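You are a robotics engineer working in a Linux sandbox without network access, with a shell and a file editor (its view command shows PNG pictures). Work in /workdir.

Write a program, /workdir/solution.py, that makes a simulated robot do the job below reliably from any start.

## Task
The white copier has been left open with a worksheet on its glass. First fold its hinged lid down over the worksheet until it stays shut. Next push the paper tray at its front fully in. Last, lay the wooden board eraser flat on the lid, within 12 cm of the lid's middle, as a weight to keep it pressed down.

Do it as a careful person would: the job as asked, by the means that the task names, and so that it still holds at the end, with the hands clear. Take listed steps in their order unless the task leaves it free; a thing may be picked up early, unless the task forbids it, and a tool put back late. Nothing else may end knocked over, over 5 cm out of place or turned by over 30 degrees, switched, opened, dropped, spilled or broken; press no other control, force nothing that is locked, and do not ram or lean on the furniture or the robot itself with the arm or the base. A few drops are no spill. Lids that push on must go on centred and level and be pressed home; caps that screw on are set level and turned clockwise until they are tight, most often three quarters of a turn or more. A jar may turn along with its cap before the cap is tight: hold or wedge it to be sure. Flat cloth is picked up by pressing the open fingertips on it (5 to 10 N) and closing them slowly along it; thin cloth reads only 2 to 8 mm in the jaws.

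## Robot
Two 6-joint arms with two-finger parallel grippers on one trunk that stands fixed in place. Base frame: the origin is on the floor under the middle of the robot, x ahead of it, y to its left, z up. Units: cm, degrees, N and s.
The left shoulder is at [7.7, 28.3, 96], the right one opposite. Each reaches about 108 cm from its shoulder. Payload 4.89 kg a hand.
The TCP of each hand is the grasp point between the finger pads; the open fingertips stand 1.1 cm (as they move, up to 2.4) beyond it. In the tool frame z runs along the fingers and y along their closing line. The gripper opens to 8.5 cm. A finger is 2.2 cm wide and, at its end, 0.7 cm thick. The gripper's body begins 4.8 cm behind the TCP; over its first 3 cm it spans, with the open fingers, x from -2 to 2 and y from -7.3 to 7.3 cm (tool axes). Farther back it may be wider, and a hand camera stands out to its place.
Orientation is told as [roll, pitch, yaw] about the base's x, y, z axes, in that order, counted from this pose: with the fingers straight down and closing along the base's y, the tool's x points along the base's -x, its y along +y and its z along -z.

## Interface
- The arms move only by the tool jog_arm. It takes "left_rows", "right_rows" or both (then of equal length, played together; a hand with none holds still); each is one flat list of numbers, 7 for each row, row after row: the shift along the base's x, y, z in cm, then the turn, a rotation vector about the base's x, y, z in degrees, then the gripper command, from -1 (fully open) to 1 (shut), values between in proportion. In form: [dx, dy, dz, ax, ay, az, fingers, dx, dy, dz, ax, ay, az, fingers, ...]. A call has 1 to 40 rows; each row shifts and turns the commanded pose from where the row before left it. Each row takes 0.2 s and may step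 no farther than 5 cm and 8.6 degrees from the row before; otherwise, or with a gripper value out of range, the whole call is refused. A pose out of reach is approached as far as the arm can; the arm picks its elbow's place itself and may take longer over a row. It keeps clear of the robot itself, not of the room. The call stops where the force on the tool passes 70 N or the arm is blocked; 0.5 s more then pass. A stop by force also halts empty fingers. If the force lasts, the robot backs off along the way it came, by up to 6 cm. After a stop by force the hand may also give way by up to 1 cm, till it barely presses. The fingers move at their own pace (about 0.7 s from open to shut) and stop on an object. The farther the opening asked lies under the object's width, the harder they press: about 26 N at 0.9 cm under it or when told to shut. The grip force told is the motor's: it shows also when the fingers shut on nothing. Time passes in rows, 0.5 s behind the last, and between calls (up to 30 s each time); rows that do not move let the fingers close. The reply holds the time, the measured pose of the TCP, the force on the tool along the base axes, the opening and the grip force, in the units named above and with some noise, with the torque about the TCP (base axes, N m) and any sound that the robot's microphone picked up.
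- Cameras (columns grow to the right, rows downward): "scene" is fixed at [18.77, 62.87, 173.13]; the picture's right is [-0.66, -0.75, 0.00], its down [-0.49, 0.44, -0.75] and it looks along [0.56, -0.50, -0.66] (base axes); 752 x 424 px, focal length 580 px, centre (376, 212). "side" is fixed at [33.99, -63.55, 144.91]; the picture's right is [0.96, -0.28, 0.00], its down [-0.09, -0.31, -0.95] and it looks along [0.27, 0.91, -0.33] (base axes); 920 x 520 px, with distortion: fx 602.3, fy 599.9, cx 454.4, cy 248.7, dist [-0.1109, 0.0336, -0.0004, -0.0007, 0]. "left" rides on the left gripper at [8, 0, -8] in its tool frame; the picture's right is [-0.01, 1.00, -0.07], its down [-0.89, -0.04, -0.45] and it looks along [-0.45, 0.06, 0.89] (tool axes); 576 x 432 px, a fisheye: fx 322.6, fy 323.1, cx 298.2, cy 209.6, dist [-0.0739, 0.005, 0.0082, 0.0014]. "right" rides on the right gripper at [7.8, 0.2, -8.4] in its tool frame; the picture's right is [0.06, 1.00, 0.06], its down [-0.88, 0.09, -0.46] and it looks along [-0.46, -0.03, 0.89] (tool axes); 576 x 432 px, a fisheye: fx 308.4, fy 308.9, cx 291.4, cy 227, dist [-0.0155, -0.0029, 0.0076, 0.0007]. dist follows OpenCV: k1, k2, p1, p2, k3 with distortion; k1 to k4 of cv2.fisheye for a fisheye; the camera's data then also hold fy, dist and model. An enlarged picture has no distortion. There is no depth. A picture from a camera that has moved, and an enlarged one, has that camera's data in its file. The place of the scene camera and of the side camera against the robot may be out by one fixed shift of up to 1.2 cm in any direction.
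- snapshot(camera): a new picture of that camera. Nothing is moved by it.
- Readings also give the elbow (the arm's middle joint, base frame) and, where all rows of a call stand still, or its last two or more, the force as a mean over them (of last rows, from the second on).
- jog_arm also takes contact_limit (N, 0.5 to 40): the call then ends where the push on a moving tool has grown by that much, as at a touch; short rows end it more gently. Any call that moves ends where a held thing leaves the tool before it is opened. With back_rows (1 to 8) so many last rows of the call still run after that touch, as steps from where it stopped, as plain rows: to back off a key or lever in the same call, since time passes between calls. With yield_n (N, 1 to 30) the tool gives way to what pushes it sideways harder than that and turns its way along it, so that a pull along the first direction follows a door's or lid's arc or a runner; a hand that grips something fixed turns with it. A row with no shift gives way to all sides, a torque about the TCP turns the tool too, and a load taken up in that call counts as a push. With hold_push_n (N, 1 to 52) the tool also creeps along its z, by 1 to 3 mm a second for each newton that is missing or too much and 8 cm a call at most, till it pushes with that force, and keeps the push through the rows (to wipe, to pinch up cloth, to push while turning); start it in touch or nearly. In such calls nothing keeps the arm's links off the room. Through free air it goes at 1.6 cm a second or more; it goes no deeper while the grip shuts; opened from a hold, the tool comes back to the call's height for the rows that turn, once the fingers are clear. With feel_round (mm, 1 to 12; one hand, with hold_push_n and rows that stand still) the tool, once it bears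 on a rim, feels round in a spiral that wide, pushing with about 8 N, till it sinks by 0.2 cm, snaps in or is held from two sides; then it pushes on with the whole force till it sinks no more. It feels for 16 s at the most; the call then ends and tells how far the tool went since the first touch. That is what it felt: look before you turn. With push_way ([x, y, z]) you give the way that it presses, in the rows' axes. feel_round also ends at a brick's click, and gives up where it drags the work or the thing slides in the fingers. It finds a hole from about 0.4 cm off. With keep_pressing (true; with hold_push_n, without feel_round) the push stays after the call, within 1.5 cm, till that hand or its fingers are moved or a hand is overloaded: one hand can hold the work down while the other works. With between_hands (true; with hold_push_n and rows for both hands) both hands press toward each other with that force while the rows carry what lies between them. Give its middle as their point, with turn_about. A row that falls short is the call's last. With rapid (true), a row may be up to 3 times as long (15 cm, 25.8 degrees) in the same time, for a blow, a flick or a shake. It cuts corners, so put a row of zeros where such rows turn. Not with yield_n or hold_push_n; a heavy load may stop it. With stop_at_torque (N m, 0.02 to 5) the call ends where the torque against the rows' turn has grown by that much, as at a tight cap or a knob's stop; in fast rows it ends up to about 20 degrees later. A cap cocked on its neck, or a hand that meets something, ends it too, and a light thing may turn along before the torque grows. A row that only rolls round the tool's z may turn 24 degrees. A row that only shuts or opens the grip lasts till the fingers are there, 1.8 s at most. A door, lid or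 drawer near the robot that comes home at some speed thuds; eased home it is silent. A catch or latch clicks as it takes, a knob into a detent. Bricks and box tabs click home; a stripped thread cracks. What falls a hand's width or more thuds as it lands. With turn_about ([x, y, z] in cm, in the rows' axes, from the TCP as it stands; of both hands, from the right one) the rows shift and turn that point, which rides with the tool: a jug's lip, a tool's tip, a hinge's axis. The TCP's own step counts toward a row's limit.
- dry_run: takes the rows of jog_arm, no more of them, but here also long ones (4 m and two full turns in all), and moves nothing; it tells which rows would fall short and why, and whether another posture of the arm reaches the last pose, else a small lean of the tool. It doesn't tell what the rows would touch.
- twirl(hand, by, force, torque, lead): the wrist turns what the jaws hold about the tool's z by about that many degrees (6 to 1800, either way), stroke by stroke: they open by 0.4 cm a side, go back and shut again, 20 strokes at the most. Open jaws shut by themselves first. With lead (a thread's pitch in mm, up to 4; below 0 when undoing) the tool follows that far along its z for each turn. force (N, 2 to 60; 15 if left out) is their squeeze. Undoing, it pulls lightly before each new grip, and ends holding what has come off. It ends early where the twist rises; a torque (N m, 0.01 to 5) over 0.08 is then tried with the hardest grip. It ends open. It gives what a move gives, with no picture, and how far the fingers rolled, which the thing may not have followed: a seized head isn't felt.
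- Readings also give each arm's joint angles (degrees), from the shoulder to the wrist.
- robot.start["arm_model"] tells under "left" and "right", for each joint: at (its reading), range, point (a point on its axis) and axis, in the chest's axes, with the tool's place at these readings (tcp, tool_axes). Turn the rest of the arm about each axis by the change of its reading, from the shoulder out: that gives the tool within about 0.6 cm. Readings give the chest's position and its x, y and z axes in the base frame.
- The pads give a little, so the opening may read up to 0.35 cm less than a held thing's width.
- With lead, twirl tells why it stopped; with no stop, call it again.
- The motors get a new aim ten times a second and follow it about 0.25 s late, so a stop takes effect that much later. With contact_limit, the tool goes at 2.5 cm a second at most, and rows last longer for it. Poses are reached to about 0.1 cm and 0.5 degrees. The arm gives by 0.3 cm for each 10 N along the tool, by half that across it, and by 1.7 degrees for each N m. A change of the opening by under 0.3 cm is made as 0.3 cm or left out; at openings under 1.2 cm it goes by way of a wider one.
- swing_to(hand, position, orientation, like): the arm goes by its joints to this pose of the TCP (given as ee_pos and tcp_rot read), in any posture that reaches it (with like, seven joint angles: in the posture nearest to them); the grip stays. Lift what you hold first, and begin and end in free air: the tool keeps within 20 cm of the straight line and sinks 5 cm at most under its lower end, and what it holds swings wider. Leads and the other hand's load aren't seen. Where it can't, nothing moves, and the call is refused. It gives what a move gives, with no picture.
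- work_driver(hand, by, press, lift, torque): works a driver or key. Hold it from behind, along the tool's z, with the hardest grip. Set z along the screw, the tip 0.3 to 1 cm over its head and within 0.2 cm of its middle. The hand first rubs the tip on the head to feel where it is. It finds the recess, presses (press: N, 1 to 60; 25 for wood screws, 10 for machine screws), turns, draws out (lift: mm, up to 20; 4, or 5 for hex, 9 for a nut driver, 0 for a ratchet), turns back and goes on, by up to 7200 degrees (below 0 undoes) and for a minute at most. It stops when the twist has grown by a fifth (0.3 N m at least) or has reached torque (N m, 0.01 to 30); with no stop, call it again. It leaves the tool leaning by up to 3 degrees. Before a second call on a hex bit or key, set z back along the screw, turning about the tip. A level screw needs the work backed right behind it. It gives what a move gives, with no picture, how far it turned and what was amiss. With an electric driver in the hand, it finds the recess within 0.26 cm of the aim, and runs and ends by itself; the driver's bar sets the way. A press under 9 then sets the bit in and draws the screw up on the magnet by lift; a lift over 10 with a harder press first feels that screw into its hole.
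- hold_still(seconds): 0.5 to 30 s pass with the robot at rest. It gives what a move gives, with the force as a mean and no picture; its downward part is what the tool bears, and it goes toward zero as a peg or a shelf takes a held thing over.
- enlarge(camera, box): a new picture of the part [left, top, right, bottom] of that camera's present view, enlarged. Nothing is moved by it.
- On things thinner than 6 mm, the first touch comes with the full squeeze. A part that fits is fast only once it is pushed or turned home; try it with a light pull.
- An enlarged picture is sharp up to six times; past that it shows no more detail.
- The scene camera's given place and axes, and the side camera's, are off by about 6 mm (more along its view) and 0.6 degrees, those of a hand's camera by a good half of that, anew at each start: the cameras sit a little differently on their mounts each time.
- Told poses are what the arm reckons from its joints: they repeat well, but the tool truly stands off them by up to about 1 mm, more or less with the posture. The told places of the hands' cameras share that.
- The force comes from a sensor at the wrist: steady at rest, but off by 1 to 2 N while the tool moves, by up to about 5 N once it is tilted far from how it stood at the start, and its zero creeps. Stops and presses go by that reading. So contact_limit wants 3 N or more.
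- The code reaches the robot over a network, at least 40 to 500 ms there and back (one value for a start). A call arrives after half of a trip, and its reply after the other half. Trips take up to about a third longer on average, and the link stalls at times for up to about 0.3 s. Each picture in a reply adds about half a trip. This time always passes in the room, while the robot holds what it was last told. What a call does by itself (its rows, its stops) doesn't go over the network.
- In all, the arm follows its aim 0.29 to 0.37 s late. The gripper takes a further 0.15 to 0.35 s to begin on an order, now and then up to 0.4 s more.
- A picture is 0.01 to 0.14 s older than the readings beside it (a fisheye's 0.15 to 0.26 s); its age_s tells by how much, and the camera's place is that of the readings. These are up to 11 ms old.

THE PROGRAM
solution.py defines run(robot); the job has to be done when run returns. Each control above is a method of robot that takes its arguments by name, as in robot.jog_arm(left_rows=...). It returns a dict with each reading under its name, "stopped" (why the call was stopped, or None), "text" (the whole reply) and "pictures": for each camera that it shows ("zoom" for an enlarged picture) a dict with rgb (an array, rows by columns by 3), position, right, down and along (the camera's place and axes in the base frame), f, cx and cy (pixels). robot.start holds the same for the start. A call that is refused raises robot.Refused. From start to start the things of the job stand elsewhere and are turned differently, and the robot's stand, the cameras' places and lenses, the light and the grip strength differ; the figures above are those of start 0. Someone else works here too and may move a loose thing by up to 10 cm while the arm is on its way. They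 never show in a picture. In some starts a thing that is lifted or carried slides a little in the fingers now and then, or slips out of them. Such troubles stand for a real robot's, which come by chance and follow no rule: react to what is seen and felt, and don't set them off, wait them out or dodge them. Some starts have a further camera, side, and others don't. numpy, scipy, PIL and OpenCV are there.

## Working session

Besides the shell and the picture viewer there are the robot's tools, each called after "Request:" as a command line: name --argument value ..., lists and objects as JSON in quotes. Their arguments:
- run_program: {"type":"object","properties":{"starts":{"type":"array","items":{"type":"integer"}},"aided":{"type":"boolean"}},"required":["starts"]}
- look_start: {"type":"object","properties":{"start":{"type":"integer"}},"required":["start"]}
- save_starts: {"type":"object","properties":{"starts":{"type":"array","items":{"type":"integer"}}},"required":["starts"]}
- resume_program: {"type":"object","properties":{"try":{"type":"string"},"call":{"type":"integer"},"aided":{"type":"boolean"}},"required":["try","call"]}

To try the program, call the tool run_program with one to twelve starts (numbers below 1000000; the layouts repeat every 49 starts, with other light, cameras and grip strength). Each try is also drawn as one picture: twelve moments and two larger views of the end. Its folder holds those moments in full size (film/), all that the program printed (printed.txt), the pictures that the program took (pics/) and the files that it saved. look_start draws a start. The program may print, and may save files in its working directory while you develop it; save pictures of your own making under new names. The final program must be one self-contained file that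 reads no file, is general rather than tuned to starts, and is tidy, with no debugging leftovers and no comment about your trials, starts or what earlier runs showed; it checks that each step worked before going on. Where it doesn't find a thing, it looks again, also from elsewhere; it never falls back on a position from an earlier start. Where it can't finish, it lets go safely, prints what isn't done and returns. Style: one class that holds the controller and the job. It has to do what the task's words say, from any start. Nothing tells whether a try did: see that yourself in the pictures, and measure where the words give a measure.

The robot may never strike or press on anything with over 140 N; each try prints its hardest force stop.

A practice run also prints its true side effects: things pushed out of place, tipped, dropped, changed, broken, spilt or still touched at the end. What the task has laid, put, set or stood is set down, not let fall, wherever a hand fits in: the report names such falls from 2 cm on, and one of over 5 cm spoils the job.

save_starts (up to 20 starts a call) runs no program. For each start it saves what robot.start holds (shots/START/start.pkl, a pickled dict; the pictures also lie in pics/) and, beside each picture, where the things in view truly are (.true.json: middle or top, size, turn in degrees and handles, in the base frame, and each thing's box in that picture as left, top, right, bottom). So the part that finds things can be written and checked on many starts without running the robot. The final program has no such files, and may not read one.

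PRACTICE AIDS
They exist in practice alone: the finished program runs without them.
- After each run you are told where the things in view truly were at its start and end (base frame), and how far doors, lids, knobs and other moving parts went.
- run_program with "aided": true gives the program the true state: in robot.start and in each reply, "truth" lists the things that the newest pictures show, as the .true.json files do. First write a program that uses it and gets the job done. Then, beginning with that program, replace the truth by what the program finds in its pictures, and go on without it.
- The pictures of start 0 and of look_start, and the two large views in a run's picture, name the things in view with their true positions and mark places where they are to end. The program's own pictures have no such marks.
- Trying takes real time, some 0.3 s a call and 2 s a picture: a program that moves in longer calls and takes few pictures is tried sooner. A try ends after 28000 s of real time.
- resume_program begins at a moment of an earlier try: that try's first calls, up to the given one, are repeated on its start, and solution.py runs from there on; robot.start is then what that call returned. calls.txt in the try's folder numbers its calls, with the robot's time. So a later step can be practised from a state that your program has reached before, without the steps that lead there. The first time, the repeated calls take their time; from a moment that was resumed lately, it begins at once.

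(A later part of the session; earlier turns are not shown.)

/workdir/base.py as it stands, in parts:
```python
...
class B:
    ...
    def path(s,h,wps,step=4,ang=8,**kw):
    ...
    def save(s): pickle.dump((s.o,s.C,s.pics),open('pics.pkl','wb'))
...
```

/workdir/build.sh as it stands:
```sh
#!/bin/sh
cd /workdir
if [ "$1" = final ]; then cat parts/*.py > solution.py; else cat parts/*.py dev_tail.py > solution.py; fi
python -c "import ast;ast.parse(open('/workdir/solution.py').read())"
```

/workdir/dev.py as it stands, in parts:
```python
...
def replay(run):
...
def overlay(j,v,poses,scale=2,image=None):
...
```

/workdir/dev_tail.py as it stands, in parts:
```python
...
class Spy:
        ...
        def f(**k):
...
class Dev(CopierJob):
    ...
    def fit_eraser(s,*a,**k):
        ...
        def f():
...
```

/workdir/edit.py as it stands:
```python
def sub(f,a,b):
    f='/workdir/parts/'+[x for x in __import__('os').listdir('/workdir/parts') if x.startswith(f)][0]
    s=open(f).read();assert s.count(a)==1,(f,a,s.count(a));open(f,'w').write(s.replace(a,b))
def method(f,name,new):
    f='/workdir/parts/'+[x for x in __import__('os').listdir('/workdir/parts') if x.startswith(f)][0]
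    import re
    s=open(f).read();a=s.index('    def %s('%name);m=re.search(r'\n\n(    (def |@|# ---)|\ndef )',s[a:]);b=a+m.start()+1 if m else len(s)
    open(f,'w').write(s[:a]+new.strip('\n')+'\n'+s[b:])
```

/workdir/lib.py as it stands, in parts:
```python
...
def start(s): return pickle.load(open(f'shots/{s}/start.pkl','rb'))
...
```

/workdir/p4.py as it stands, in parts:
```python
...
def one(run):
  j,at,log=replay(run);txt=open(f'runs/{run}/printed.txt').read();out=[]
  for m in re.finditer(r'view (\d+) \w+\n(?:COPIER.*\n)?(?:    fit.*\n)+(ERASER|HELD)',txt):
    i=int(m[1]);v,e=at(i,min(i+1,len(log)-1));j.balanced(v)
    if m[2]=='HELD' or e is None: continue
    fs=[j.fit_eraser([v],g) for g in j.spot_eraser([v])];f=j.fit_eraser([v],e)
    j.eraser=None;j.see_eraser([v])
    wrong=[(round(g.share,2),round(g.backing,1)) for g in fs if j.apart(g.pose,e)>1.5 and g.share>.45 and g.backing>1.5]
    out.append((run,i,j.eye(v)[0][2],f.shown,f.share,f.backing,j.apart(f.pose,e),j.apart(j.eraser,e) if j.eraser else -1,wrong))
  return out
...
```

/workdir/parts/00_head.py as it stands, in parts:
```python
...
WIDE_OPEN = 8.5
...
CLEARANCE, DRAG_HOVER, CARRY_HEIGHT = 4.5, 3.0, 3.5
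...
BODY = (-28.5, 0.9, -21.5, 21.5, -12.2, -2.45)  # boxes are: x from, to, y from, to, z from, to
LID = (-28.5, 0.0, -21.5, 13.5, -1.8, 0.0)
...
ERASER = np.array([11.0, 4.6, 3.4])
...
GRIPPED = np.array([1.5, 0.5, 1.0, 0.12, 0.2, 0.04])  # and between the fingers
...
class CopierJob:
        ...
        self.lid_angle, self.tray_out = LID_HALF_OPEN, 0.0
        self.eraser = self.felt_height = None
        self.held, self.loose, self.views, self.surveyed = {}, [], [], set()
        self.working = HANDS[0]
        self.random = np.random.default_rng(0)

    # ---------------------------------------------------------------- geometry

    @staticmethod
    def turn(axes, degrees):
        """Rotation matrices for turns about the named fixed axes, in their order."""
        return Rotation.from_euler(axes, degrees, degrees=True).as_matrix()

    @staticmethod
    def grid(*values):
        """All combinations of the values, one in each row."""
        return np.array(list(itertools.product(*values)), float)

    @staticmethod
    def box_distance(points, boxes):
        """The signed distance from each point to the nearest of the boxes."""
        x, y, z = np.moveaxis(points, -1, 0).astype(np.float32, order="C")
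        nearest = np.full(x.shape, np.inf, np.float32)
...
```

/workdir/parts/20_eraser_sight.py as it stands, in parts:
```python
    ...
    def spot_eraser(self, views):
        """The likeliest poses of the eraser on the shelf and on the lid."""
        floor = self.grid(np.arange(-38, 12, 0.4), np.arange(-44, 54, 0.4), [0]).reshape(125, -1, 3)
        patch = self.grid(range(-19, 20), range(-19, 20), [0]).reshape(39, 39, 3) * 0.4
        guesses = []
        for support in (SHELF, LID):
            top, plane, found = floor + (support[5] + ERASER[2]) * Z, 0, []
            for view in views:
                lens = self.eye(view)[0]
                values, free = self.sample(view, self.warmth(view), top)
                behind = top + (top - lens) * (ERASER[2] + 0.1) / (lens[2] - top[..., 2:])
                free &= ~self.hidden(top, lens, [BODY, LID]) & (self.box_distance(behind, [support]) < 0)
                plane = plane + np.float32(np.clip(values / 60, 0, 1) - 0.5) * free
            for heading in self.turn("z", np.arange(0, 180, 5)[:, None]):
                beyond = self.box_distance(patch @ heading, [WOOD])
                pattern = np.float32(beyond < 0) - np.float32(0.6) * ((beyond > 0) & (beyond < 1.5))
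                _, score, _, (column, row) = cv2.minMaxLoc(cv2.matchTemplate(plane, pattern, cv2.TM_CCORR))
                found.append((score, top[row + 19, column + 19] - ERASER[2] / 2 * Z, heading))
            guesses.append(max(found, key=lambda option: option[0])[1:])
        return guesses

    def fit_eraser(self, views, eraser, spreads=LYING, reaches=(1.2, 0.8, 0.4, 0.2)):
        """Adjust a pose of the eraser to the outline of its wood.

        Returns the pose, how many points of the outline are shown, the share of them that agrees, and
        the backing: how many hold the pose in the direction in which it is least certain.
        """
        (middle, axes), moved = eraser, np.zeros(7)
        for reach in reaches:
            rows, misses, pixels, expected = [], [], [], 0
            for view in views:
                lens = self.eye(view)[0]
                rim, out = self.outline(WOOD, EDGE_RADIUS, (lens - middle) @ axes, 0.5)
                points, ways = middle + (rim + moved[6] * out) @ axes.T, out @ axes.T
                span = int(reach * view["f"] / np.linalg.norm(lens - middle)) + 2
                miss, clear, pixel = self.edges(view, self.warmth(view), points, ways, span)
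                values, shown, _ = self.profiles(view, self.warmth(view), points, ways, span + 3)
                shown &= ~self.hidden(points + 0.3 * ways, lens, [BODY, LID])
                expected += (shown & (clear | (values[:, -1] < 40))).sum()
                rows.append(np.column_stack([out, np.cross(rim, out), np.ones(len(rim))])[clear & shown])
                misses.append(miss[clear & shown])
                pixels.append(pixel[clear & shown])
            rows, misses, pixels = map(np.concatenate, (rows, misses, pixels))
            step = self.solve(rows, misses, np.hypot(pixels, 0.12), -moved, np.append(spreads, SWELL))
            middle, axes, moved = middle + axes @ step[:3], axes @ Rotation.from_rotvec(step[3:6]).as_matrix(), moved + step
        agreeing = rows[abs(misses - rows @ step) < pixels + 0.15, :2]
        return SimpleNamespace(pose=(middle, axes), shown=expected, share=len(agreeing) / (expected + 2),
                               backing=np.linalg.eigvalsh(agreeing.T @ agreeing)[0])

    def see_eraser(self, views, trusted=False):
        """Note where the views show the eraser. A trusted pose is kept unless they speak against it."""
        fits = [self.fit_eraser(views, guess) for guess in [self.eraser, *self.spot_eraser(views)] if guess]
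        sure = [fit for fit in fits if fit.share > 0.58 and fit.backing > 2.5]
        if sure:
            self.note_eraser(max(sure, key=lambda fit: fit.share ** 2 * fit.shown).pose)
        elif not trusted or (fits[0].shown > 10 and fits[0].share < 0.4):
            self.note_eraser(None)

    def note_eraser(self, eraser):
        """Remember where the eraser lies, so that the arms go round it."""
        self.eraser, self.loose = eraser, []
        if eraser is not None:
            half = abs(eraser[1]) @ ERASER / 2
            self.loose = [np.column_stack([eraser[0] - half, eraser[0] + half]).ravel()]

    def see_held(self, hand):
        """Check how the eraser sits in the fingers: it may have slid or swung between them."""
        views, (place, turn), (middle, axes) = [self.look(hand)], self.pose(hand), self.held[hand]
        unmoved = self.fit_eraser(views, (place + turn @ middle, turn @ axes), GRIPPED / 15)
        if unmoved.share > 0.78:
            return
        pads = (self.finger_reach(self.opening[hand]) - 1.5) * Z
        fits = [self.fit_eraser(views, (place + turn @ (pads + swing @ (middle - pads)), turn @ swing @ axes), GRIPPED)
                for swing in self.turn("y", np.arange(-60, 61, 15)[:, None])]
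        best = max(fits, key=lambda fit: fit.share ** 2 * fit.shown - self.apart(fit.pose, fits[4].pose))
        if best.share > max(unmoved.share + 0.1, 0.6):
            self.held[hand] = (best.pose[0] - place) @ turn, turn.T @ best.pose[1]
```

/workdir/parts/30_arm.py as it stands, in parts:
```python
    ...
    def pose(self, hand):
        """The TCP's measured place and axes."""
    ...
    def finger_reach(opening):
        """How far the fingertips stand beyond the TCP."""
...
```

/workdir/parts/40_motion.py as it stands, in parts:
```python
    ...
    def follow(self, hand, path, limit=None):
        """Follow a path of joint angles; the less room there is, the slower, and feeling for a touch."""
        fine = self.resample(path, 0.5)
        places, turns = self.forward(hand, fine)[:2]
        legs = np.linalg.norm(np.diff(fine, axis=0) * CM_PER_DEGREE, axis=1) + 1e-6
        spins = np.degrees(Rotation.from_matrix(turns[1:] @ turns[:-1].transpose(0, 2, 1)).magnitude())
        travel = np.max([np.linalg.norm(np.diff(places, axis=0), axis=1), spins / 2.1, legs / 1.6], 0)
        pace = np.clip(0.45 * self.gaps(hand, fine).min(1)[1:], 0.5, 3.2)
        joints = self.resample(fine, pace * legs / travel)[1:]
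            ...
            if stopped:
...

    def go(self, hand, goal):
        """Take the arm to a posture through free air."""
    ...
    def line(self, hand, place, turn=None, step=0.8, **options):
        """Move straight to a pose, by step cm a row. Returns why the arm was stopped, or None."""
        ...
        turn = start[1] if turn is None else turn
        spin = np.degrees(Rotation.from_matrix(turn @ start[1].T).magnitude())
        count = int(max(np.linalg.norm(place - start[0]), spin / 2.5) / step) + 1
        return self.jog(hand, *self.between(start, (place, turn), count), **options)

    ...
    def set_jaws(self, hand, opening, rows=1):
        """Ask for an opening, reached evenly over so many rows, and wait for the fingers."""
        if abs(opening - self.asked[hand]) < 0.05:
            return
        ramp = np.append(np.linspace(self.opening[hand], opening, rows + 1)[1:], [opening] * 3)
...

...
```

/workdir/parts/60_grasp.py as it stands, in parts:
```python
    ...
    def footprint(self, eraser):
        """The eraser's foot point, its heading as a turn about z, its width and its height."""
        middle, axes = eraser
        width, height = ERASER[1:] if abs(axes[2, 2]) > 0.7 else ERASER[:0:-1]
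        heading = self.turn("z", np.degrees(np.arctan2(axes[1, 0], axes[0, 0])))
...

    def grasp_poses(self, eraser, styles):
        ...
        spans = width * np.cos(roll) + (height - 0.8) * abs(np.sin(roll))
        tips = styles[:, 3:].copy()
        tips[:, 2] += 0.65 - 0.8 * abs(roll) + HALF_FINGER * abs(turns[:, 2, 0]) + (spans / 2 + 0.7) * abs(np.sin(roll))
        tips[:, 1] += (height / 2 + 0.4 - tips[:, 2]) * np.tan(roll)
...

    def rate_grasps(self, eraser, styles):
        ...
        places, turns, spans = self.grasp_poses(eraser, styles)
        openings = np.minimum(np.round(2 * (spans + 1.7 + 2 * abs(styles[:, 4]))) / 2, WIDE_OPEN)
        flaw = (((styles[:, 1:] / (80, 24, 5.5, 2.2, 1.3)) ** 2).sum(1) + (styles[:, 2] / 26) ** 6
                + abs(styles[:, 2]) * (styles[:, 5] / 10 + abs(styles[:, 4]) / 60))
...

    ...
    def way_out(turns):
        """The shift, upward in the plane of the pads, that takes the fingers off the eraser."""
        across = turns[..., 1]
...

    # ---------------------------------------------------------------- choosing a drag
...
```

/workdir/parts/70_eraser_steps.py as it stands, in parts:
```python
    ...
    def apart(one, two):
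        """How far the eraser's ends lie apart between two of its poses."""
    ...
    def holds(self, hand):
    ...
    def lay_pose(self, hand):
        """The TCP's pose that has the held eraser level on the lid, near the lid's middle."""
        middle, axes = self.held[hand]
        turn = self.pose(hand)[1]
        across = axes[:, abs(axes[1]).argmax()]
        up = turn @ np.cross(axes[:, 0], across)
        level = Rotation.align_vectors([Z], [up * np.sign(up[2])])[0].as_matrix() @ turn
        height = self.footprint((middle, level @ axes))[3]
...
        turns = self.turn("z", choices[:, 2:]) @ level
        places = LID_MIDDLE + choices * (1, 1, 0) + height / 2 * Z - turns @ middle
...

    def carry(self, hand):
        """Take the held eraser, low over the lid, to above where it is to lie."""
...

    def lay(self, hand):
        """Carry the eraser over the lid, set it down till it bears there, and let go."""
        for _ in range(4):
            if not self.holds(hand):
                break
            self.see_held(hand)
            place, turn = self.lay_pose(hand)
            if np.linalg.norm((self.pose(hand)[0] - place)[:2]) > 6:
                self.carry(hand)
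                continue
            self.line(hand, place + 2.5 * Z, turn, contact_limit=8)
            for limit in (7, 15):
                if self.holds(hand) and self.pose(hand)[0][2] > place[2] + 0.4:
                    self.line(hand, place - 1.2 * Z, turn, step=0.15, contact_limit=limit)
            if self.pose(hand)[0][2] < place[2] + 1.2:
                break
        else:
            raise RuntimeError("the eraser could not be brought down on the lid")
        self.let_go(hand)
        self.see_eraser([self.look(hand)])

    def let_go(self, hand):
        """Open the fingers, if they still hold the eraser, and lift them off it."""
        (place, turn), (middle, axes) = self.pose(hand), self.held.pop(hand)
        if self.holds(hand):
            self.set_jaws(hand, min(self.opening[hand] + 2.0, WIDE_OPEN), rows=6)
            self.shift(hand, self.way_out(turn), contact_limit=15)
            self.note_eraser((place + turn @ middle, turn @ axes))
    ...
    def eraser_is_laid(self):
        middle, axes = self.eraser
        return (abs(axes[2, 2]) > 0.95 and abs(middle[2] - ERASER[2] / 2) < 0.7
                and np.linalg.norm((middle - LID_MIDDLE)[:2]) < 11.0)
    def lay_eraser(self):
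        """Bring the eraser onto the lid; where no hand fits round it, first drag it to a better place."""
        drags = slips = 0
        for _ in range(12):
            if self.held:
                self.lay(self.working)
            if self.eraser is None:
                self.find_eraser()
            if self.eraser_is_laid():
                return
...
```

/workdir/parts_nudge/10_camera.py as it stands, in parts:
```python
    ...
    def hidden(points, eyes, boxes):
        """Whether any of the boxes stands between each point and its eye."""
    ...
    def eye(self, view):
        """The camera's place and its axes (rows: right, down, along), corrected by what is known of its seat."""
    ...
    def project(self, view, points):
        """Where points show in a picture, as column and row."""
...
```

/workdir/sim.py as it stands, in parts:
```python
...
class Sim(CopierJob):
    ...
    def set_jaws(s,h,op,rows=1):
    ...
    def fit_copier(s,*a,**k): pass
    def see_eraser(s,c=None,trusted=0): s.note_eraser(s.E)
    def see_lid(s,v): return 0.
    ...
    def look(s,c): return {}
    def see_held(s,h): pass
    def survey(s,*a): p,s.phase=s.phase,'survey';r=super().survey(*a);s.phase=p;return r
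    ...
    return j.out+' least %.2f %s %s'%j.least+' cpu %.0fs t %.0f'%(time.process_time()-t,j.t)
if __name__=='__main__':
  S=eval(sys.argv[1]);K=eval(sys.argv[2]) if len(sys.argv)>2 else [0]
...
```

Request:
run_program --starts '[98,104,113,99,105,114]' --aided true

```text
start 98: the program ran to its end; ended at 205 s after 89 calls; force stops 0; side effects: none; picture: runs/028_start98/film.png
truly, at the start (base frame, cm): copier lid middle [78.2, 34.4, 102.5], turned to 50.0 degrees (shut 0.0, open 80.0); copier paper tray middle [61.9, 24.2, 80.9], slid to 9.38 (shut 0.0, open 22.0); board eraser middle [89.5, 10.6, 81.6], turned -92.0 degrees
truly, at the end (base frame, cm): copier lid middle [76.8, 32.1, 91.2], turned to -0.0 degrees (shut 0.0, open 80.0); copier paper tray middle [70.2, 31.9, 80.9], slid to 0.0 (shut 0.0, open 22.0); board eraser middle [76.5, 32.3, 93.8], turned -96.0 degrees
truly, parts that move: copier lid turns from 0 (shut) to 80 (open) degrees: 50 at the start, -0 to 50 on the way, -0 at the end; copier paper tray slides from 0 (shut) to 220 (open) mm: 93.8 at the start, -0 to 93.8 on the way, 0 at the end; copier power key slides from 0 (shut) to 3 (open) mm: -0 at the start, -0 to -0 on the way, -0 at the end; copier copy key slides from 0 (shut) to 3 (open) mm: -0 at the start, -0 to -0 on the way, -0 at the end

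start 104: the program ran to its end; ended at 194 s after 73 calls; force stops 0; side effects: board eraser was let fall 3 cm into its place; picture: runs/028_start104/film.png
truly, at the start (base frame, cm): copier lid middle [75.8, 38.8, 103.3], turned to 50.0 degrees (shut 0.0, open 80.0); copier paper tray middle [57.3, 28.1, 81.6], slid to 11.59 (shut 0.0, open 22.0); board eraser middle [89.6, 20.9, 82.3], turned 26.0 degrees; copier copy key middle [52.1, 46.5, 90.8], slid to -0.0 (shut 0.0, open 0.3)
truly, at the end (base frame, cm): copier lid middle [74.3, 36.7, 91.9], turned to -0.0 degrees (shut 0.0, open 80.0); copier paper tray middle [67.8, 37.0, 81.6], slid to 0.0 (shut 0.0, open 22.0); board eraser middle [80.9, 31.2, 94.5], turned 30.0 degrees; copier copy key middle [54.5, 48.4, 90.8], slid to -0.0 (shut 0.0, open 0.3)
truly, parts that move: copier lid turns from 0 (shut) to 80 (open) degrees: 50 at the start, -0 to 50 on the way, -0 at the end; copier paper tray slides from 0 (shut) to 220 (open) mm: 115.9 at the start, -0 to 115.9 on the way, 0 at the end; copier copy key slides from 0 (shut) to 3 (open) mm: -0 at the start, -0 to -0 on the way, -0 at the end; copier power key slides from 0 (shut) to 3 (open) mm: -0 at the start, -0 to -0 on the way, -0 at the end

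start 113: the program ran to its end; ended at 205 s after 86 calls; force stops 0; side effects: none; picture: runs/028_start113/film.png
truly, at the start (base frame, cm): copier lid middle [82.5, 22.0, 102.4], turned to 50.0 degrees (shut 0.0, open 80.0); copier paper tray middle [64.3, 10.5, 80.7], slid to 11.75 (shut 0.0, open 22.0); board eraser middle [90.5, -3.4, 81.4], turned 12.0 degrees
truly, at the end (base frame, cm): copier lid middle [81.0, 19.7, 91.0], turned to -0.0 degrees (shut 0.0, open 80.0); copier paper tray middle [74.5, 19.7, 80.7], slid to 0.0 (shut 0.0, open 22.0); board eraser middle [80.9, 19.9, 93.6], turned 6.0 degrees
truly, parts that move: copier lid turns from 0 (shut) to 80 (open) degrees: 50 at the start, -0 to 50 on the way, -0 at the end; copier paper tray slides from 0 (shut) to 220 (open) mm: 117.5 at the start, -0 to 117.5 on the way, 0 at the end; copier power key slides from 0 (shut) to 3 (open) mm: -0 at the start, -0 to -0 on the way, -0 at the end; copier copy key slides from 0 (shut) to 3 (open) mm: -0 at the start, -0 to -0 on the way, -0 at the end

start 99: the program ran to its end; ended at 277 s after 170 calls; force stops 0; side effects: none; picture: runs/028_start99/film.png
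truly, at the start (base frame, cm): copier lid middle [82.4, -30.0, 102.6], turned to 52.5 degrees (shut 0.0, open 80.0); copier paper tray middle [62.3, -27.9, 80.5], slid to 10.0 (shut 0.0, open 22.0); board eraser middle [74.0, -55.8, 81.2], turned 62.0 degrees
truly, at the end (base frame, cm): copier lid middle [77.6, -30.5, 90.8], turned to -0.0 degrees (shut 0.0, open 80.0); copier paper tray middle [72.2, -26.8, 80.5], slid to 0.0 (shut 0.0, open 22.0); board eraser middle [77.5, -30.3, 94.0], turned 51.0 degrees
truly, parts that move: copier lid turns from 0 (shut) to 80 (open) degrees: 52.5 at the start, -0 to 52.5 on the way, -0 at the end; copier paper tray slides from 0 (shut) to 220 (open) mm: 100 at the start, -0 to 100 on the way, 0 at the end; copier power key slides from 0 (shut) to 3 (open) mm: -0 at the start, -0 to -0 on the way, -0 at the end; copier copy key slides from 0 (shut) to 3 (open) mm: -0 at the start, -0 to -0 on the way, -0 at the end

start 105: the program ran to its end; ended at 181 s after 82 calls; force stops 0; side effects: none; picture: runs/028_start105/film.png
truly, at the start (base frame, cm): copier lid middle [82.7, -34.0, 103.8], turned to 53.8 degrees (shut 0.0, open 80.0); copier paper tray middle [63.9, -30.3, 81.6], slid to 8.59 (shut 0.0, open 22.0); board eraser middle [78.0, -59.1, 82.3], turned 75.0 degrees
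truly, at the end (base frame, cm): copier lid middle [77.6, -34.1, 91.9], turned to -0.0 degrees (shut 0.0, open 80.0); copier paper tray middle [72.5, -30.0, 81.6], slid to 0.0 (shut 0.0, open 22.0); board eraser middle [77.6, -33.9, 94.5], turned 57.0 degrees
truly, parts that move: copier lid turns from 0 (shut) to 80 (open) degrees: 53.8 at the start, -0 to 53.8 on the way, -0 at the end; copier paper tray slides from 0 (shut) to 220 (open) mm: 85.9 at the start, -0 to 85.9 on the way, 0 at the end; copier power key slides from 0 (shut) to 3 (open) mm: -0 at the start, -0 to -0 on the way, -0 at the end; copier copy key slides from 0 (shut) to 3 (open) mm: -0 at the start, -0 to -0 on the way, -0 at the end

start 114: the program ran to its end; ended at 254 s after 94 calls; force stops 0; side effects: none; picture: runs/028_start114/film.png
truly, at the start (base frame, cm): copier lid middle [92.8, -25.3, 101.9], turned to 48.3 degrees (shut 0.0, open 80.0); copier paper tray middle [75.0, -20.0, 80.6], slid to 9.03 (shut 0.0, open 22.0); board eraser middle [90.0, -51.0, 81.3], turned -30.0 degrees
truly, at the end (base frame, cm): copier lid middle [88.6, -25.1, 90.9], turned to -0.0 degrees (shut 0.0, open 80.0); copier paper tray middle [84.0, -20.6, 80.6], slid to 0.0 (shut 0.0, open 22.0); board eraser middle [88.6, -24.9, 93.5], turned -9.0 degrees
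truly, parts that move: copier lid turns from 0 (shut) to 80 (open) degrees: 48.3 at the start, -0 to 48.3 on the way, -0 at the end; copier paper tray slides from 0 (shut) to 220 (open) mm: 90.3 at the start, -0 to 90.3 on the way, 0 at the end; copier power key slides from 0 (shut) to 3 (open) mm: -0 at the start, -0 to -0 on the way, -0 at the end; copier copy key slides from 0 (shut) to 3 (open) mm: -0 at the start, -0 to -0 on the way, -0 at the end
```

```bash
cd /workdir && ./build.sh; python odd.py 027; for d in runs/027_*; do echo == $d; grep -A400 FAULT $d/printed.txt | grep -E "^(FAULT|SHORT|COPIER|TRAY|ERASER)" | sed 's/  */ /g;s/ tilt 0//g' | cut -c1-100 | head -14; done
```

```text
== runs/027_*grep: runs/027_*/printed.txt: No such file or directory
```

```bash
cd /workdir && python odd.py 028 | cut -c1-200; for d in runs/028_*; do echo == $d; grep -A400 FAULT $d/printed.txt | grep -E "^(FAULT|SHORT|COPIER|TRAY|ERASER|Not)" | sed 's/  */ /g;s/ tilt 0//g' | cut -c1-100 | head -11; done; tail -5 runs/028_start99/printed.txt | cut -c1-150
```

```text
104 d1 p1 s2 short 0.03 -2.52 cop 0.92 0.66 grasp -0.47/0.97 1.46/2.21 F 1 L2 T21 S15 P1 L1 W1 
      SURVEY 138.9 l 21 [-11.99 -24.6 -6.2 ] F [-0.4 0.2 1.7] op 0.0 gap 1.62 4 stopped in row 19 (left hand): the force on the tool changed by as muc
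105 d0 p2 s1 short -0.21 -0.19 cop 0.89 0.86 grasp 1.42/2.14 1.27/2.11 F 2 L4 T3 S1 P4 L1 W0 
      LAY 123.3 r 4 [-13.83 -30.32 2.28] F [ 0.6 0.3 -0.4] op 6.51 gap 1.69 heard: thud
113 d0 p2 s2 short -0.14 -2.66 cop 0.91 0.47 grasp 0.72/1.05 1.31/2.20 F 2 L18 T22 S2 P4 L2 W1
114 d1 p2 s3 short 0.04 -0.15 cop 0.85 0.80 grasp 0.58/0.98 0.08/0.52 0.60/1.27 F 3 L4 T6 S3 P6 L6 D15 W1 
      ERASER None  TRUE [-23.74 -28.63 -10.49] -6 tilt 0 0 
      ERASER None  TRUE [-14.52  -3.93   1.71] -6 tilt 0 0
98 d0 p2 s3 short -0.10 -2.68 cop 0.90 0.48 grasp 1.45/2.21 1.31/2.21 F 1 L4 T25 S3 L1 P2 W1 
      TRAY None 0.0
99 d0 p7 s6 short 0.13 -0.31 cop 0.88 0.82 grasp 1.47/2.17 1.48/2.24 1.48/2.22 1.47/2.24 1.47/2.20 1.47/2.27 1.48/2.25 F 1 L4 T7 S2 P2 L1 W0 
      LAY 113.3 r 4 [-21.3 -29.66 2.55] F [ 0.3 -0. -0.7] op 6.52 gap 1.60 heard: thud 
      ERASER None  TRUE [-17.62 -32.27  -9.88] 45 tilt 0 90 
      PICK 139.1 r 12 [-15.56 -32.56 -5.59] F [0.3 0.8 0.7] op 6.55 gap 2.22 7 stopped in row 5 (right hand): the force on the tool changed by as muc 
      ERASER None  TRUE [-17.64 -32.37  -9.88] 44 tilt 0 90 
      PICK 163.0 r 12 [-15.41 -32.93 -5.46] F [0.6 0.4 1.4] op 6.55 gap 2.18 7 stopped in row 5 (right hand): the force on the tool changed by as muc 
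      ERASER None  TRUE [-17.62 -32.43  -9.87] 44 tilt 0 90 
      PICK 185.6 r 12 [-15.21 -33.05 -5.42] F [0.1 1. 0.9] op 6.61 gap 2.24 7 stopped in row 5 (right hand): the force on the tool changed by as muc 
      ERASER None  TRUE [-17.63 -32.42  -9.87] 44 tilt 0 90 
      PICK 208.3 r 12 [-15.1 -32.98 -5.43] F [0.9 0.8 2.1] op 6.55 gap 2.16 7 stopped in row 5 (right hand): the force on the tool changed by as muc 
      ERASER None  TRUE [-17.64 -32.42  -9.87] 44 tilt 0 90
== runs/028_start104
FAULT shove
SHORT -2.52
COPIER share 0.66 [82.77 49.03 92.77] 38.69 ('err', array([-0.01, 0.04, -0.03])) 0.2s
TRAY 0.0 0.0
COPIER share 0.71 [82.88 48.94 92.77] 38.47 ('err', array([ 0.03, -0.1 , -0.03])) 0.1s
ERASER [-12.21 -26.23 -10.46] -12 TRUE [-12.18 -26.13 -10.47] -12 0
COPIER share 0.77 [82.83 48.96 92.77] 38.58 ('err', array([ 0. , -0.05, -0.03])) 0.2s
ERASER [-12.34 -26.29 -10.46] -13 TRUE [-12.21 -26.16 -10.47] -13 0
ERASER [-12.04 -30.23 -10.49] -10 TRUE [-11.97 -30.19 -10.47] -10 0
ERASER [-12. -30.2 -10.48] -10 TRUE [-11.97 -30.19 -10.47] -10 0
FAULT drop at [-13.37 -14.72 5.21]
== runs/028_start105
FAULT drop at [-13.52 -29.05 0.86]
ERASER [-13.94 -27.93 -10.5 ] 56 TRUE [-14.01 -27.95 -10.37] 55 0
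ERASER [-13.93 -28. -10.5 ] 55 TRUE [-14.01 -27.95 -10.37] 55 0
ERASER [-14.41 -4.09 1.69] 55 TRUE [-14.43 -4.03 1.83] 55 0
== runs/028_start113
FAULT shove
SHORT -2.66
COPIER share 0.47 [89.28 32.13 91.9 ] 40.40 ('err', array([-0.06, -0.04, -0. ])) 0.2s
TRAY 0.0 0.0
COPIER share 0.55 [89.4 32.14 91.9 ] 40.10 ('err', array([ 0.03, -0.11, -0. ])) 0.1s
ERASER [-21.98 -27.86 -10.51] -27 TRUE [-22.05 -27.89 -10.5 ] -28 0
ERASER [-22.05 -27.93 -10.51] -28 TRUE [-22.05 -27.89 -10.5 ] -28 0
FAULT drop at [-20.76 -14.26 5.1 ]
ERASER [-20.65 -14.17 1.69] -34 TRUE [-20.53 -14.13 1.7 ] -34 0
COPIER share 0.67 [89.32 32.23 91.89] 40.20 ('err', array([ 0.03, 0.01, -0.01])) 0.2s
ERASER [-20.59 -14.2 1.68] -34 TRUE [-20.55 -14.22 1.71] -34 0
== runs/028_start114
FAULT drop at [-11.36 -28.36 0.6 ]
ERASER [-10.33 -31.88 -10.5 ] -6 TRUE [-10.42 -31.93 -10.49] -7 0
ERASER [-10.38 -31.94 -10.49] -7 TRUE [-10.42 -31.93 -10.49] -7 0
ERASER None TRUE [-23.74 -28.63 -10.49] -6 0
COPIER share 0.80 [103.33 -21.85 91.79] -3.46 ('err', array([ 0.14, -0.14, -0.01])) 0.4s
ERASER [-23.68 -28.57 -10.49] -6 TRUE [-23.75 -28.63 -10.49] -6 0
ERASER [-23.68 -28.57 -10.49] -6 TRUE [-23.75 -28.63 -10.49] -6 0
ERASER None TRUE [-14.52 -3.93 1.71] -6 0
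COPIER share 0.80 [103.3 -21.77 91.79] -3.46 ('err', array([ 0.11, -0.06, -0.01])) 0.4s
ERASER [-14.43 -4.16 1.69] -6 TRUE [-14.49 -4.01 1.71] -6 0
== runs/028_start98
FAULT shove
SHORT -2.68
COPIER share 0.48 [84.39 44.78 92.08] 42.08 ('err', array([-0.23, 0.05, -0.02])) 0.2s
TRAY None 0.0
COPIER share 0.60 [84.39 44.8 92.09] 42.39 ('err', array([-0.22, 0.07, -0.01])) 0.1s
TRAY 0.0 0.0
COPIER share 0.63 [84.42 44.8 92.09] 42.34 ('err', array([-0.2 , 0.05, -0.01])) 0.1s
ERASER [-19.26 -28.82 -10.49] 45 TRUE [-19.28 -28.7 -10.49] 46 0
COPIER share 0.69 [84.51 44.83 92.1 ] 42.22 ('err', array([-0.11, 0.01, 0. ])) 0.2s
ERASER [-19.4 -28.74 -10.49] 45 TRUE [-19.31 -28.71 -10.5 ] 46 0
FAULT drop at [-16.43 -15. 5.61]
== runs/028_start99
FAULT drop at [-20.63 -29.22 0.57]
ERASER None TRUE [-17.62 -32.27 -9.88] 45 90
COPIER share 0.86 [ 91.39 -24.83 91.68] 6.13 ('err', array([-0.02, -0.03, -0.02])) 0.4s
ERASER [-16.31 -33.53 -10.5 ] 45 TRUE [-17.63 -32.27 -9.88] 45 90
ERASER [-16.31 -33.53 -10.5 ] 45 TRUE [-17.63 -32.27 -9.88] 45 90
ERASER None TRUE [-17.64 -32.37 -9.88] 44 90
COPIER share 0.86 [ 91.35 -24.78 91.67] 6.14 ('err', array([-0.05, 0.03, -0.03])) 0.4s
ERASER [-16.16 -33.84 -10.5 ] 44 TRUE [-17.62 -32.43 -9.87] 44 90
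ERASER [-16.16 -33.84 -10.5 ] 44 TRUE [-17.62 -32.43 -9.87] 44 90
ERASER None TRUE [-17.62 -32.43 -9.87] 44 90
COPIER share 0.84 [ 91.36 -24.77 91.67] 6.15 ('err', array([-0.04, 0.03, -0.03])) 0.4s
WITHDRAW
  plan 33 0.3s room 5.09
  277.4 r 22 [-61.23  -4.55  42.73] F [ 0.1  0.2 -0.1] op 5.43 gap 7.00 
END t 277.4
                                                                                                                                                      
```

View /workdir/runs/028_start99/film.png

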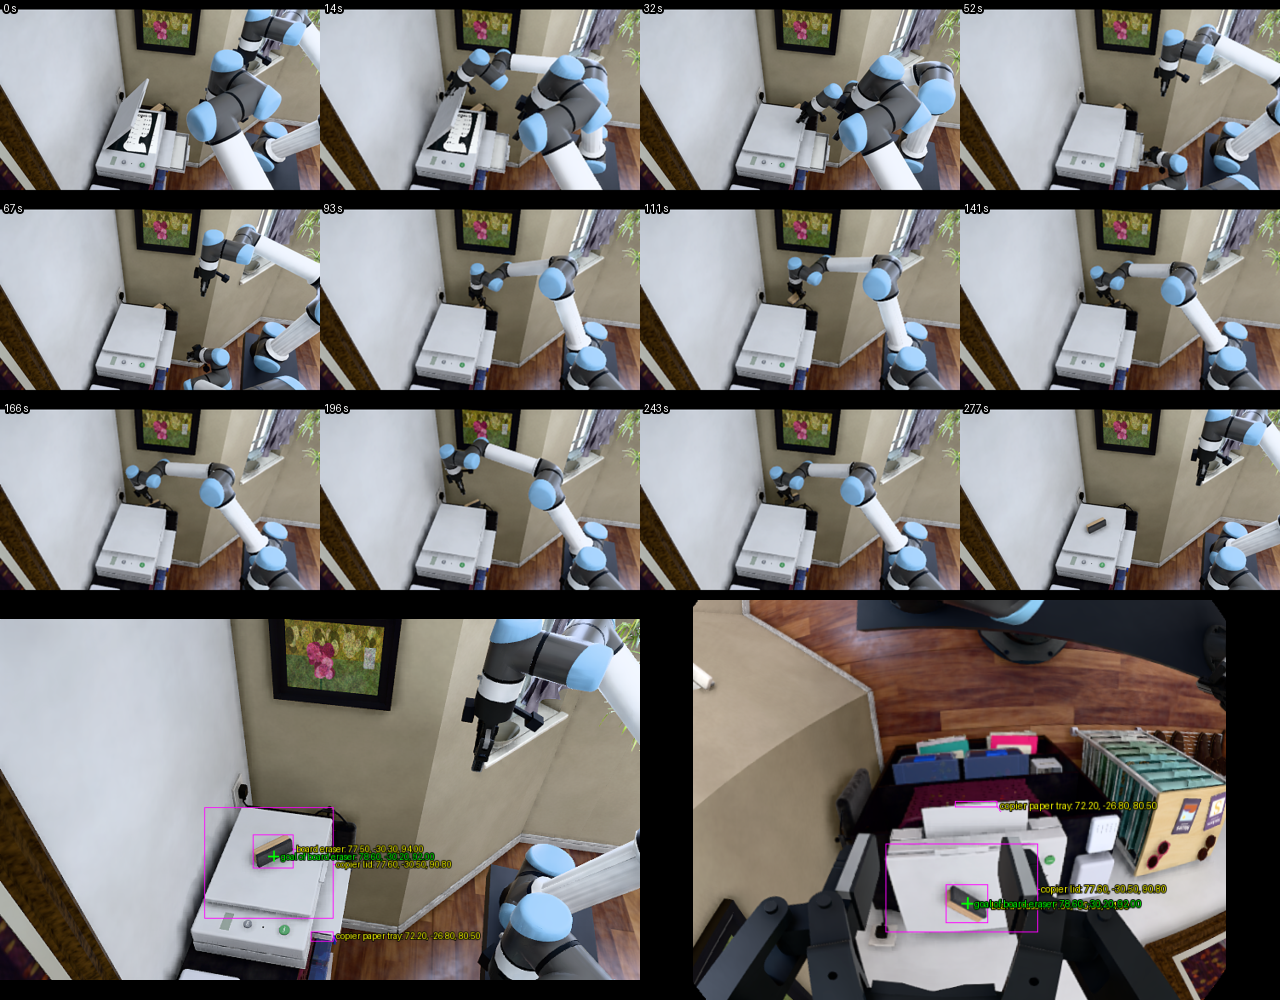

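```bash
cd /workdir && cp -r parts parts_v2 && cat > /tmp/e7.py <<'EOF'
import sys; sys.path.insert(0,'/workdir')
from edit import *
sub('00','''LYING =''','''FELT = (-5.5, 5.5, -2.3, 2.3, -1.7, -0.6)
NARROW_GRIP = 4.2  # below this opening it is held by its top and its felt, as when it lay on its side
TIPPED = 55.0  # turned so far from its side, it settles on its felt
LYING =''')
sub('20','''            guesses.append(max(found, key=lambda option: option[0])[1:])
        return guesses
''','''            _, middle, heading = max(found, key=lambda option: option[0])
            sight = self.eye(views[-1])[0] - middle
            guesses.append((middle, heading))
            for axes, aside in itertools.product(heading @ self.turn("x", [[-90], [90]]), (-1.3, 0, 1.3)):
                guesses.append((middle + (ERASER[1] - ERASER[2]) / 2 * Z + (aside - 0.6) * axes[:, 2], axes))
        return guesses
'''.replace("            sight = self.eye(views[-1])[0] - middle\n",""))
sub('20','on the shelf and on the lid."""','on the shelf and on the lid, on its felt or on either side."""')
sub('20','''                shown &= ~self.hidden(points + 0.3 * ways, lens, [BODY, LID])
''','''                shown &= ~self.hidden(points + 0.3 * ways, lens, [BODY, LID])
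                shown &= ~self.hidden(rim, (lens - middle) @ axes, [FELT])
''')
sub('20','''        return SimpleNamespace(pose=(middle, axes), shown=expected, share=len(agreeing) / (expected + 2),
''','''        share = len(agreeing) / (expected + 2)
        return SimpleNamespace(pose=(middle, axes), shown=expected, share=share, score=share ** 2 * expected,
''')
sub('20','''        Returns the pose, how many points of the outline are shown, the share of them that agrees, and
        the backing:''','''        Returns the pose, how many points of the outline are shown, the share of them that agrees, a score,
        and the backing:''')
method('20','see_eraser','''
    def see_eraser(self, views, trusted=False):
        """Note where the views show the eraser. A trusted pose is kept unless they speak against it."""
        fits = [self.fit_eraser(views, guess) for guess in [self.eraser, *self.spot_eraser(views)] if guess]
        scores = [fit.score * (0.85 if self.on_side(fit.pose[1]) else 1) for fit in fits]
        sure = [(score, fit.pose) for score, fit in zip(scores, fits)
                if fit.share > 0.58 and fit.backing > 2.5 and score > 0.8 * max(scores)]
        if sure:
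            self.note_eraser(max(sure, key=lambda option: option[0])[1])
        elif not trusted or (fits[0].shown > 10 and fits[0].share < 0.4):
            self.note_eraser(None)

    @staticmethod
    def on_side(axes):
        return abs(axes[2, 2]) < 0.7
''')
method('20','see_held','''
    def see_held(self, hand):
        """Check how the eraser sits in the fingers: it may have slid or swung between them."""
        views, (place, turn), (middle, axes) = [self.look(hand)], self.pose(hand), self.held[hand]
        faces = sorted(axes @ self.turn("x", [[0], [90], [180], [270]]), key=lambda face: face[2, 2])
        faces = faces[1:3] if self.opening[hand] < NARROW_GRIP else faces[:1]
        best = max((self.fit_eraser(views, (place + turn @ middle, turn @ face), GRIPPED / 15) for face in faces),
                   key=lambda fit: fit.score)
        if best.share < 0.78:
            pads = (self.finger_reach(self.opening[hand]) - 1.5) * Z
            guesses = [(place + turn @ (pads + swing @ (middle - pads)), turn @ swing @ face)
                       for swing in self.turn("y", np.arange(-60, 61, 15)[:, None]) for face in faces]
            moved = max((self.fit_eraser(views, guess, GRIPPED) for guess in guesses),
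                        key=lambda fit: fit.score - self.apart(fit.pose, best.pose))
            if moved.share > max(best.share + 0.1, 0.6):
                best = moved
        self.held[hand] = (best.pose[0] - place) @ turn, turn.T @ best.pose[1]
''')
sub('60','ERASER[1:] if abs(axes[2, 2]) > 0.7 else ERASER[:0:-1]','ERASER[:0:-1] if self.on_side(axes) else ERASER[1:]')
sub('60','''        tips = styles[:, 3:].copy()
''','''        tips = styles[:, 3:] + 1.7 * self.on_side(eraser[1]) * Z
''')
sub('60','''        openings = np.minimum(np.round(2 * (spans + 1.7 + 2 * abs(styles[:, 4]))) / 2, WIDE_OPEN)
''','''        play = 3.2 if self.on_side(eraser[1]) else 1.7
        openings = np.minimum(np.round(2 * (spans + play + 2 * abs(styles[:, 4]))) / 2, WIDE_OPEN)
''')
sub('60','''        across = turns[..., 1]
        return CLEARANCE * (Z - across * across[..., 2:])
''','''        way = Z - turns[..., 1] * turns[..., 2:, 1]
        return CLEARANCE * way / np.linalg.norm(way, axis=-1, keepdims=True)
''')
sub('70','''        """The TCP's pose that has the held eraser level on the lid, near the lid's middle."""
        middle, axes = self.held[hand]
        turn = self.pose(hand)[1]
        across = axes[:, abs(axes[1]).argmax()]
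        up = turn @ np.cross(axes[:, 0], across)
        level = Rotation.align_vectors([Z], [up * np.sign(up[2])])[0].as_matrix() @ turn
        height = self.footprint((middle, level @ axes))[3]
        choices = self.grid(range(0, -9, -2), (-6, -3, 0, 3, 6), range(-90, 91, 10))
''','''        """The TCP's pose that has the held eraser near the lid's middle: level, or tipped toward its felt."""
        middle, axes = self.held[hand]
        turn, up = self.pose(hand)[1], axes[:, 2]
        if self.opening[hand] < NARROW_GRIP:
            up = up * np.tan(np.radians(TIPPED)) - axes[:, 1] * np.sign(axes[2, 1])
        level = Rotation.align_vectors([Z], [turn @ up])[0].as_matrix() @ turn
        height = abs(level @ axes)[2] @ ERASER
        choices = self.grid(range(0, -9, -2), (-6, -3, 0, 3, 6), range(-180, 180, 10))
''')
method('70','lay','''
    def lay(self, hand):
        """Carry the eraser over the lid, set it down till it bears there, and let go. Tells whether it got there."""
        for _ in range(4):
            if not self.holds(hand):
                break
            self.see_held(hand)
            place, turn = self.lay_pose(hand)
            if np.linalg.norm((self.pose(hand)[0] - place)[:2]) > 6 or self.angle(self.pose(hand)[1], turn) > 25:
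                self.carry(hand)
                continue
            self.line(hand, place + 2.5 * Z, turn, contact_limit=8)
            for limit in (7, 15):
                if self.holds(hand) and self.pose(hand)[0][2] > place[2] + 0.4:
                    self.line(hand, place - 1.2 * Z, turn, step=0.15, contact_limit=limit)
            if self.pose(hand)[0][2] < place[2] + 1.2:
                break
        else:
            raise RuntimeError("the eraser could not be brought down on the lid")
        arrived = self.holds(hand)
        self.let_go(hand)
        self.see_eraser([self.look(hand)])
        return arrived
''')
sub('70','''            self.set_jaws(hand, min(self.opening[hand] + 2.0, WIDE_OPEN), rows=6)
''','''            self.set_jaws(hand, self.opening[hand] + (0.8 if self.opening[hand] < NARROW_GRIP else 2.0), rows=6)
''')
sub('70','''        drags = slips = 0
''','''        drags, slips, set_down = 0, 0, False
''')
sub('70','''                self.lay(self.working)
''','''                set_down = self.lay(self.working)
''')
sub('70','if self.eraser_is_laid():','if set_down and self.eraser_is_laid():')
sub('70','abs(axes[2, 2]) > 0.95 and abs(middle[2] - ERASER[2] / 2) < 0.7','not self.on_side(axes) and abs(middle[2] - ERASER[2] / 2) < 0.7')
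sub('40','''        spin = np.degrees(Rotation.from_matrix(turn @ start[1].T).magnitude())
        count = int(max(np.linalg.norm(place - start[0]), spin / 2.5) / step) + 1
''','''        count = int(max(np.linalg.norm(place - start[0]), self.angle(start[1], turn) / 2.5) / step) + 1
''')
sub('40','''        spins = np.degrees(Rotation.from_matrix(turns[1:] @ turns[:-1].transpose(0, 2, 1)).magnitude())
''','''        spins = self.angle(turns[:-1], turns[1:])
''')
sub('40','''        if abs(opening - self.asked[hand]) < 0.05:
''','''        opening = min(opening, WIDE_OPEN)
        if abs(opening - self.asked[hand]) < 0.05:
''')
sub('00','''    @staticmethod
    def grid(''','''    @staticmethod
    def angle(one, two):
        """The angle between rotation matrices."""
        return np.degrees(Rotation.from_matrix(two @ np.swapaxes(one, -1, -2)).magnitude())

    @staticmethod
    def grid(''')
EOF
python /tmp/e7.py; ./build.sh
sed -i 's/super().lay(h);s.span=0;\(.*\)$/r=super().lay(h);s.span=0;\1;return r/' sim.py
cat > p8.py <<'EOF'
from dev import *
import re
from multiprocessing import Pool
np.set_printoptions(precision=1,suppress=True,linewidth=200)
def one(run):
    j,at,log=replay(run);L=open(f'runs/{run}/printed.txt').read().split('\n');vs=[];out=[]
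    for l in L:
        if l.startswith('   view'): vs.append(int(l.split()[1]))
        if l.startswith(('TRAY','HELD','LID')): vs=[]
        if l.startswith('ERASER'):
            t=time.process_time();V=[at(i,min(vs[-1]+1,len(log)-1)) for i in vs];T=V[-1][1];tilt=log[vs[-1]][3].get('board eraser',{}).get('tilt')
            if T:
                j.eraser=None;j.see_eraser([v[0] for v in V]);e=j.eraser
                out.append((run,vs,tilt,e and bool(j.on_side(e[1])),e and round(float(j.apart(e,T)),2),'None' in l,e and e[1][:2,2].round(1),round(time.process_time()-t,1)))
            vs=[]
    return out
if __name__=='__main__':
    runs=[r[5:] for g in sys.argv[1:] for r in sorted(glob.glob(f'runs/{g}_*'))]
    with Pool(2) as p: R=sum(p.map(one,runs),[])
    print(len(R),'none',sum(r[3] is None for r in R),'was none',sum(r[5] for r in R),'cpu',max(r[-1] for r in R))
    for r in R:
        if r[2]>20 or r[3] or (r[4] or 0)>.8: print(*r)
EOF
OMP_NUM_THREADS=1 python p8.py "01[789]" "02[01348]"
```

```text
296 none 28 was none 17 cpu 0.5
017_start5 [21] 0 True 2.09 False [-0.4  0.9] 0.2
018_start10 [18] 0 False 1.96 False [-0.  0.] 0.2
018_start3 [18, 19, 20] 0 False 8.45 False [0. 0.] 0.5
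018_start4 [21] 1 False 25.81 False [ 0. -0.] 0.2
021_start9 [25] 0 False 29.4 False [ 0. -0.] 0.2
028_start99 [16] 90 None None True None 0.2
028_start99 [17] 90 None None False None 0.2
028_start99 [18] 90 None None False None 0.2
028_start99 [19] 90 None None True None 0.2
028_start99 [20] 90 None None False None 0.2
028_start99 [21] 90 None None False None 0.2
028_start99 [22] 90 None None True None 0.2
028_start99 [23] 90 None None False None 0.2
028_start99 [24] 90 None None False None 0.2
028_start99 [25] 90 None None True None 0.2
028_start99 [26] 90 None None False None 0.2
028_start99 [27] 90 None None False None 0.2
028_start99 [28] 90 None None True None 0.2
028_start99 [29] 90 None None False None 0.2
028_start99 [30] 90 None None False None 0.2
028_start99 [31] 90 None None False None 0.2
028_start99 [34] 90 False 1.85 False [-0. -0.] 0.2
```

```bash
cd /workdir && cat > p9.py <<'EOF'
from dev import *
from PIL import Image
np.set_printoptions(precision=1,suppress=True,linewidth=200)
ims=[]
for a in sys.argv[1:]:
    run,i=a.split(':');i=int(i);j,at,log=replay(run.replace('_','_start'));v,T=at(i,min(i+1,len(log)-1))
    F=sorted([j.fit_eraser([v],g) for g in j.spot_eraser([v])],key=lambda f:-f.score);F=[F[0]]+[f for f in F[1:] if j.apart(f.pose,F[0].pose)>.3]
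    print(a,T and T[0],*['\n   %s %s n%d sh%.2f b%.1f sc%.0f'%(f.pose[0],f.pose[1][:,2],f.shown,f.share,f.backing,f.score) for f in F[:3]])
    im=overlay(j,v,[F[0].pose],2);c=(j.project(v,F[0].pose[0])*2).astype(int);im=np.pad(im,((200,200),(200,200),(0,0)));ims.append(im[c[1]:c[1]+400,c[0]:c[0]+400])
n=(len(ims)+1)//2;ims+=[ims[0]*0]
Image.fromarray(np.vstack([np.hstack(ims[:n]),np.hstack(ims[n:2*n])])).save('v/a.png')
EOF
python p9.py 028_99:16 028_99:17 028_99:18 028_99:31 028_99:34 017_5:21
```

```text
028_99:16 [-17.6 -32.3  -9.9] 
   [-15.8 -33.8 -13.6] [-0.6  0.8 -0. ] n58 sh0.78 b1.8 sc36 
   [-16.5 -32.9 -13.9] [ 0.6 -0.8  0. ] n32 sh0.74 b1.2 sc17 
   [-17.7 -32.1  -9.2] [ 0.6 -0.8  0. ] n31 sh0.73 b1.0 sc16
028_99:17 [-17.6 -32.3  -9.9] 
   [-16.4 -33.9 -17. ] [-0.6  0.8  0. ] n54 sh0.75 b0.4 sc30 
   [-17.  -32.9 -16.1] [ 0.6 -0.8  0. ] n26 sh0.89 b0.3 sc21 
   [-17.  -32.8  -6.1] [-0.6  0.8 -0. ] n55 sh0.56 b0.3 sc17
028_99:18 [-17.6 -32.3  -9.9] 
   [-16.9 -33.2  -9.8] [-0.7  0.7  0. ] n46 sh0.94 b0.6 sc40 
   [-17.7 -32.3  -9.8] [ 0.7 -0.7 -0. ] n46 sh0.94 b0.6 sc40 
   [-15.9 -32.8 -10.5] [ 0. -0.  1.] n45 sh0.53 b2.8 sc13
028_99:31 [-17.6 -32.4  -9.9] 
   [-16.9 -33.3  -9.5] [-0.7  0.7  0. ] n46 sh0.94 b0.5 sc40 
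   [-17.8 -32.5  -9.5] [ 0.7 -0.7 -0. ] n46 sh0.94 b0.5 sc40 
   [-14.2 -32.2 -21.4] [-0.7  0.7 -0. ] n24 sh0.81 b0.1 sc16
028_99:34 [-14.4  -4.    2.3] 
   [-14.3  -4.9   4.9] [-0.6  0.8 -0. ] n64 sh0.56 b0.3 sc20 
   [-15.1  -4.    4.9] [ 0.6 -0.8  0. ] n64 sh0.56 b0.3 sc20 
   [-13.2  -5.3   1.7] [-0. -0.  1.] n47 sh0.63 b5.0 sc19
017_5:21 [-19.6 -31.7 -10.5] 
   [-19.9 -31.3  -8.8] [-0.4  0.9 -0. ] n40 sh0.71 b7.4 sc20 
   [-21.5 -27.8  -7.8] [ 0.4 -0.9  0. ] n13 sh0.53 b0.0 sc4 
   [-20.3 -30.  -10.5] [0. 0. 1.] n42 sh0.27 b0.0 sc3
```

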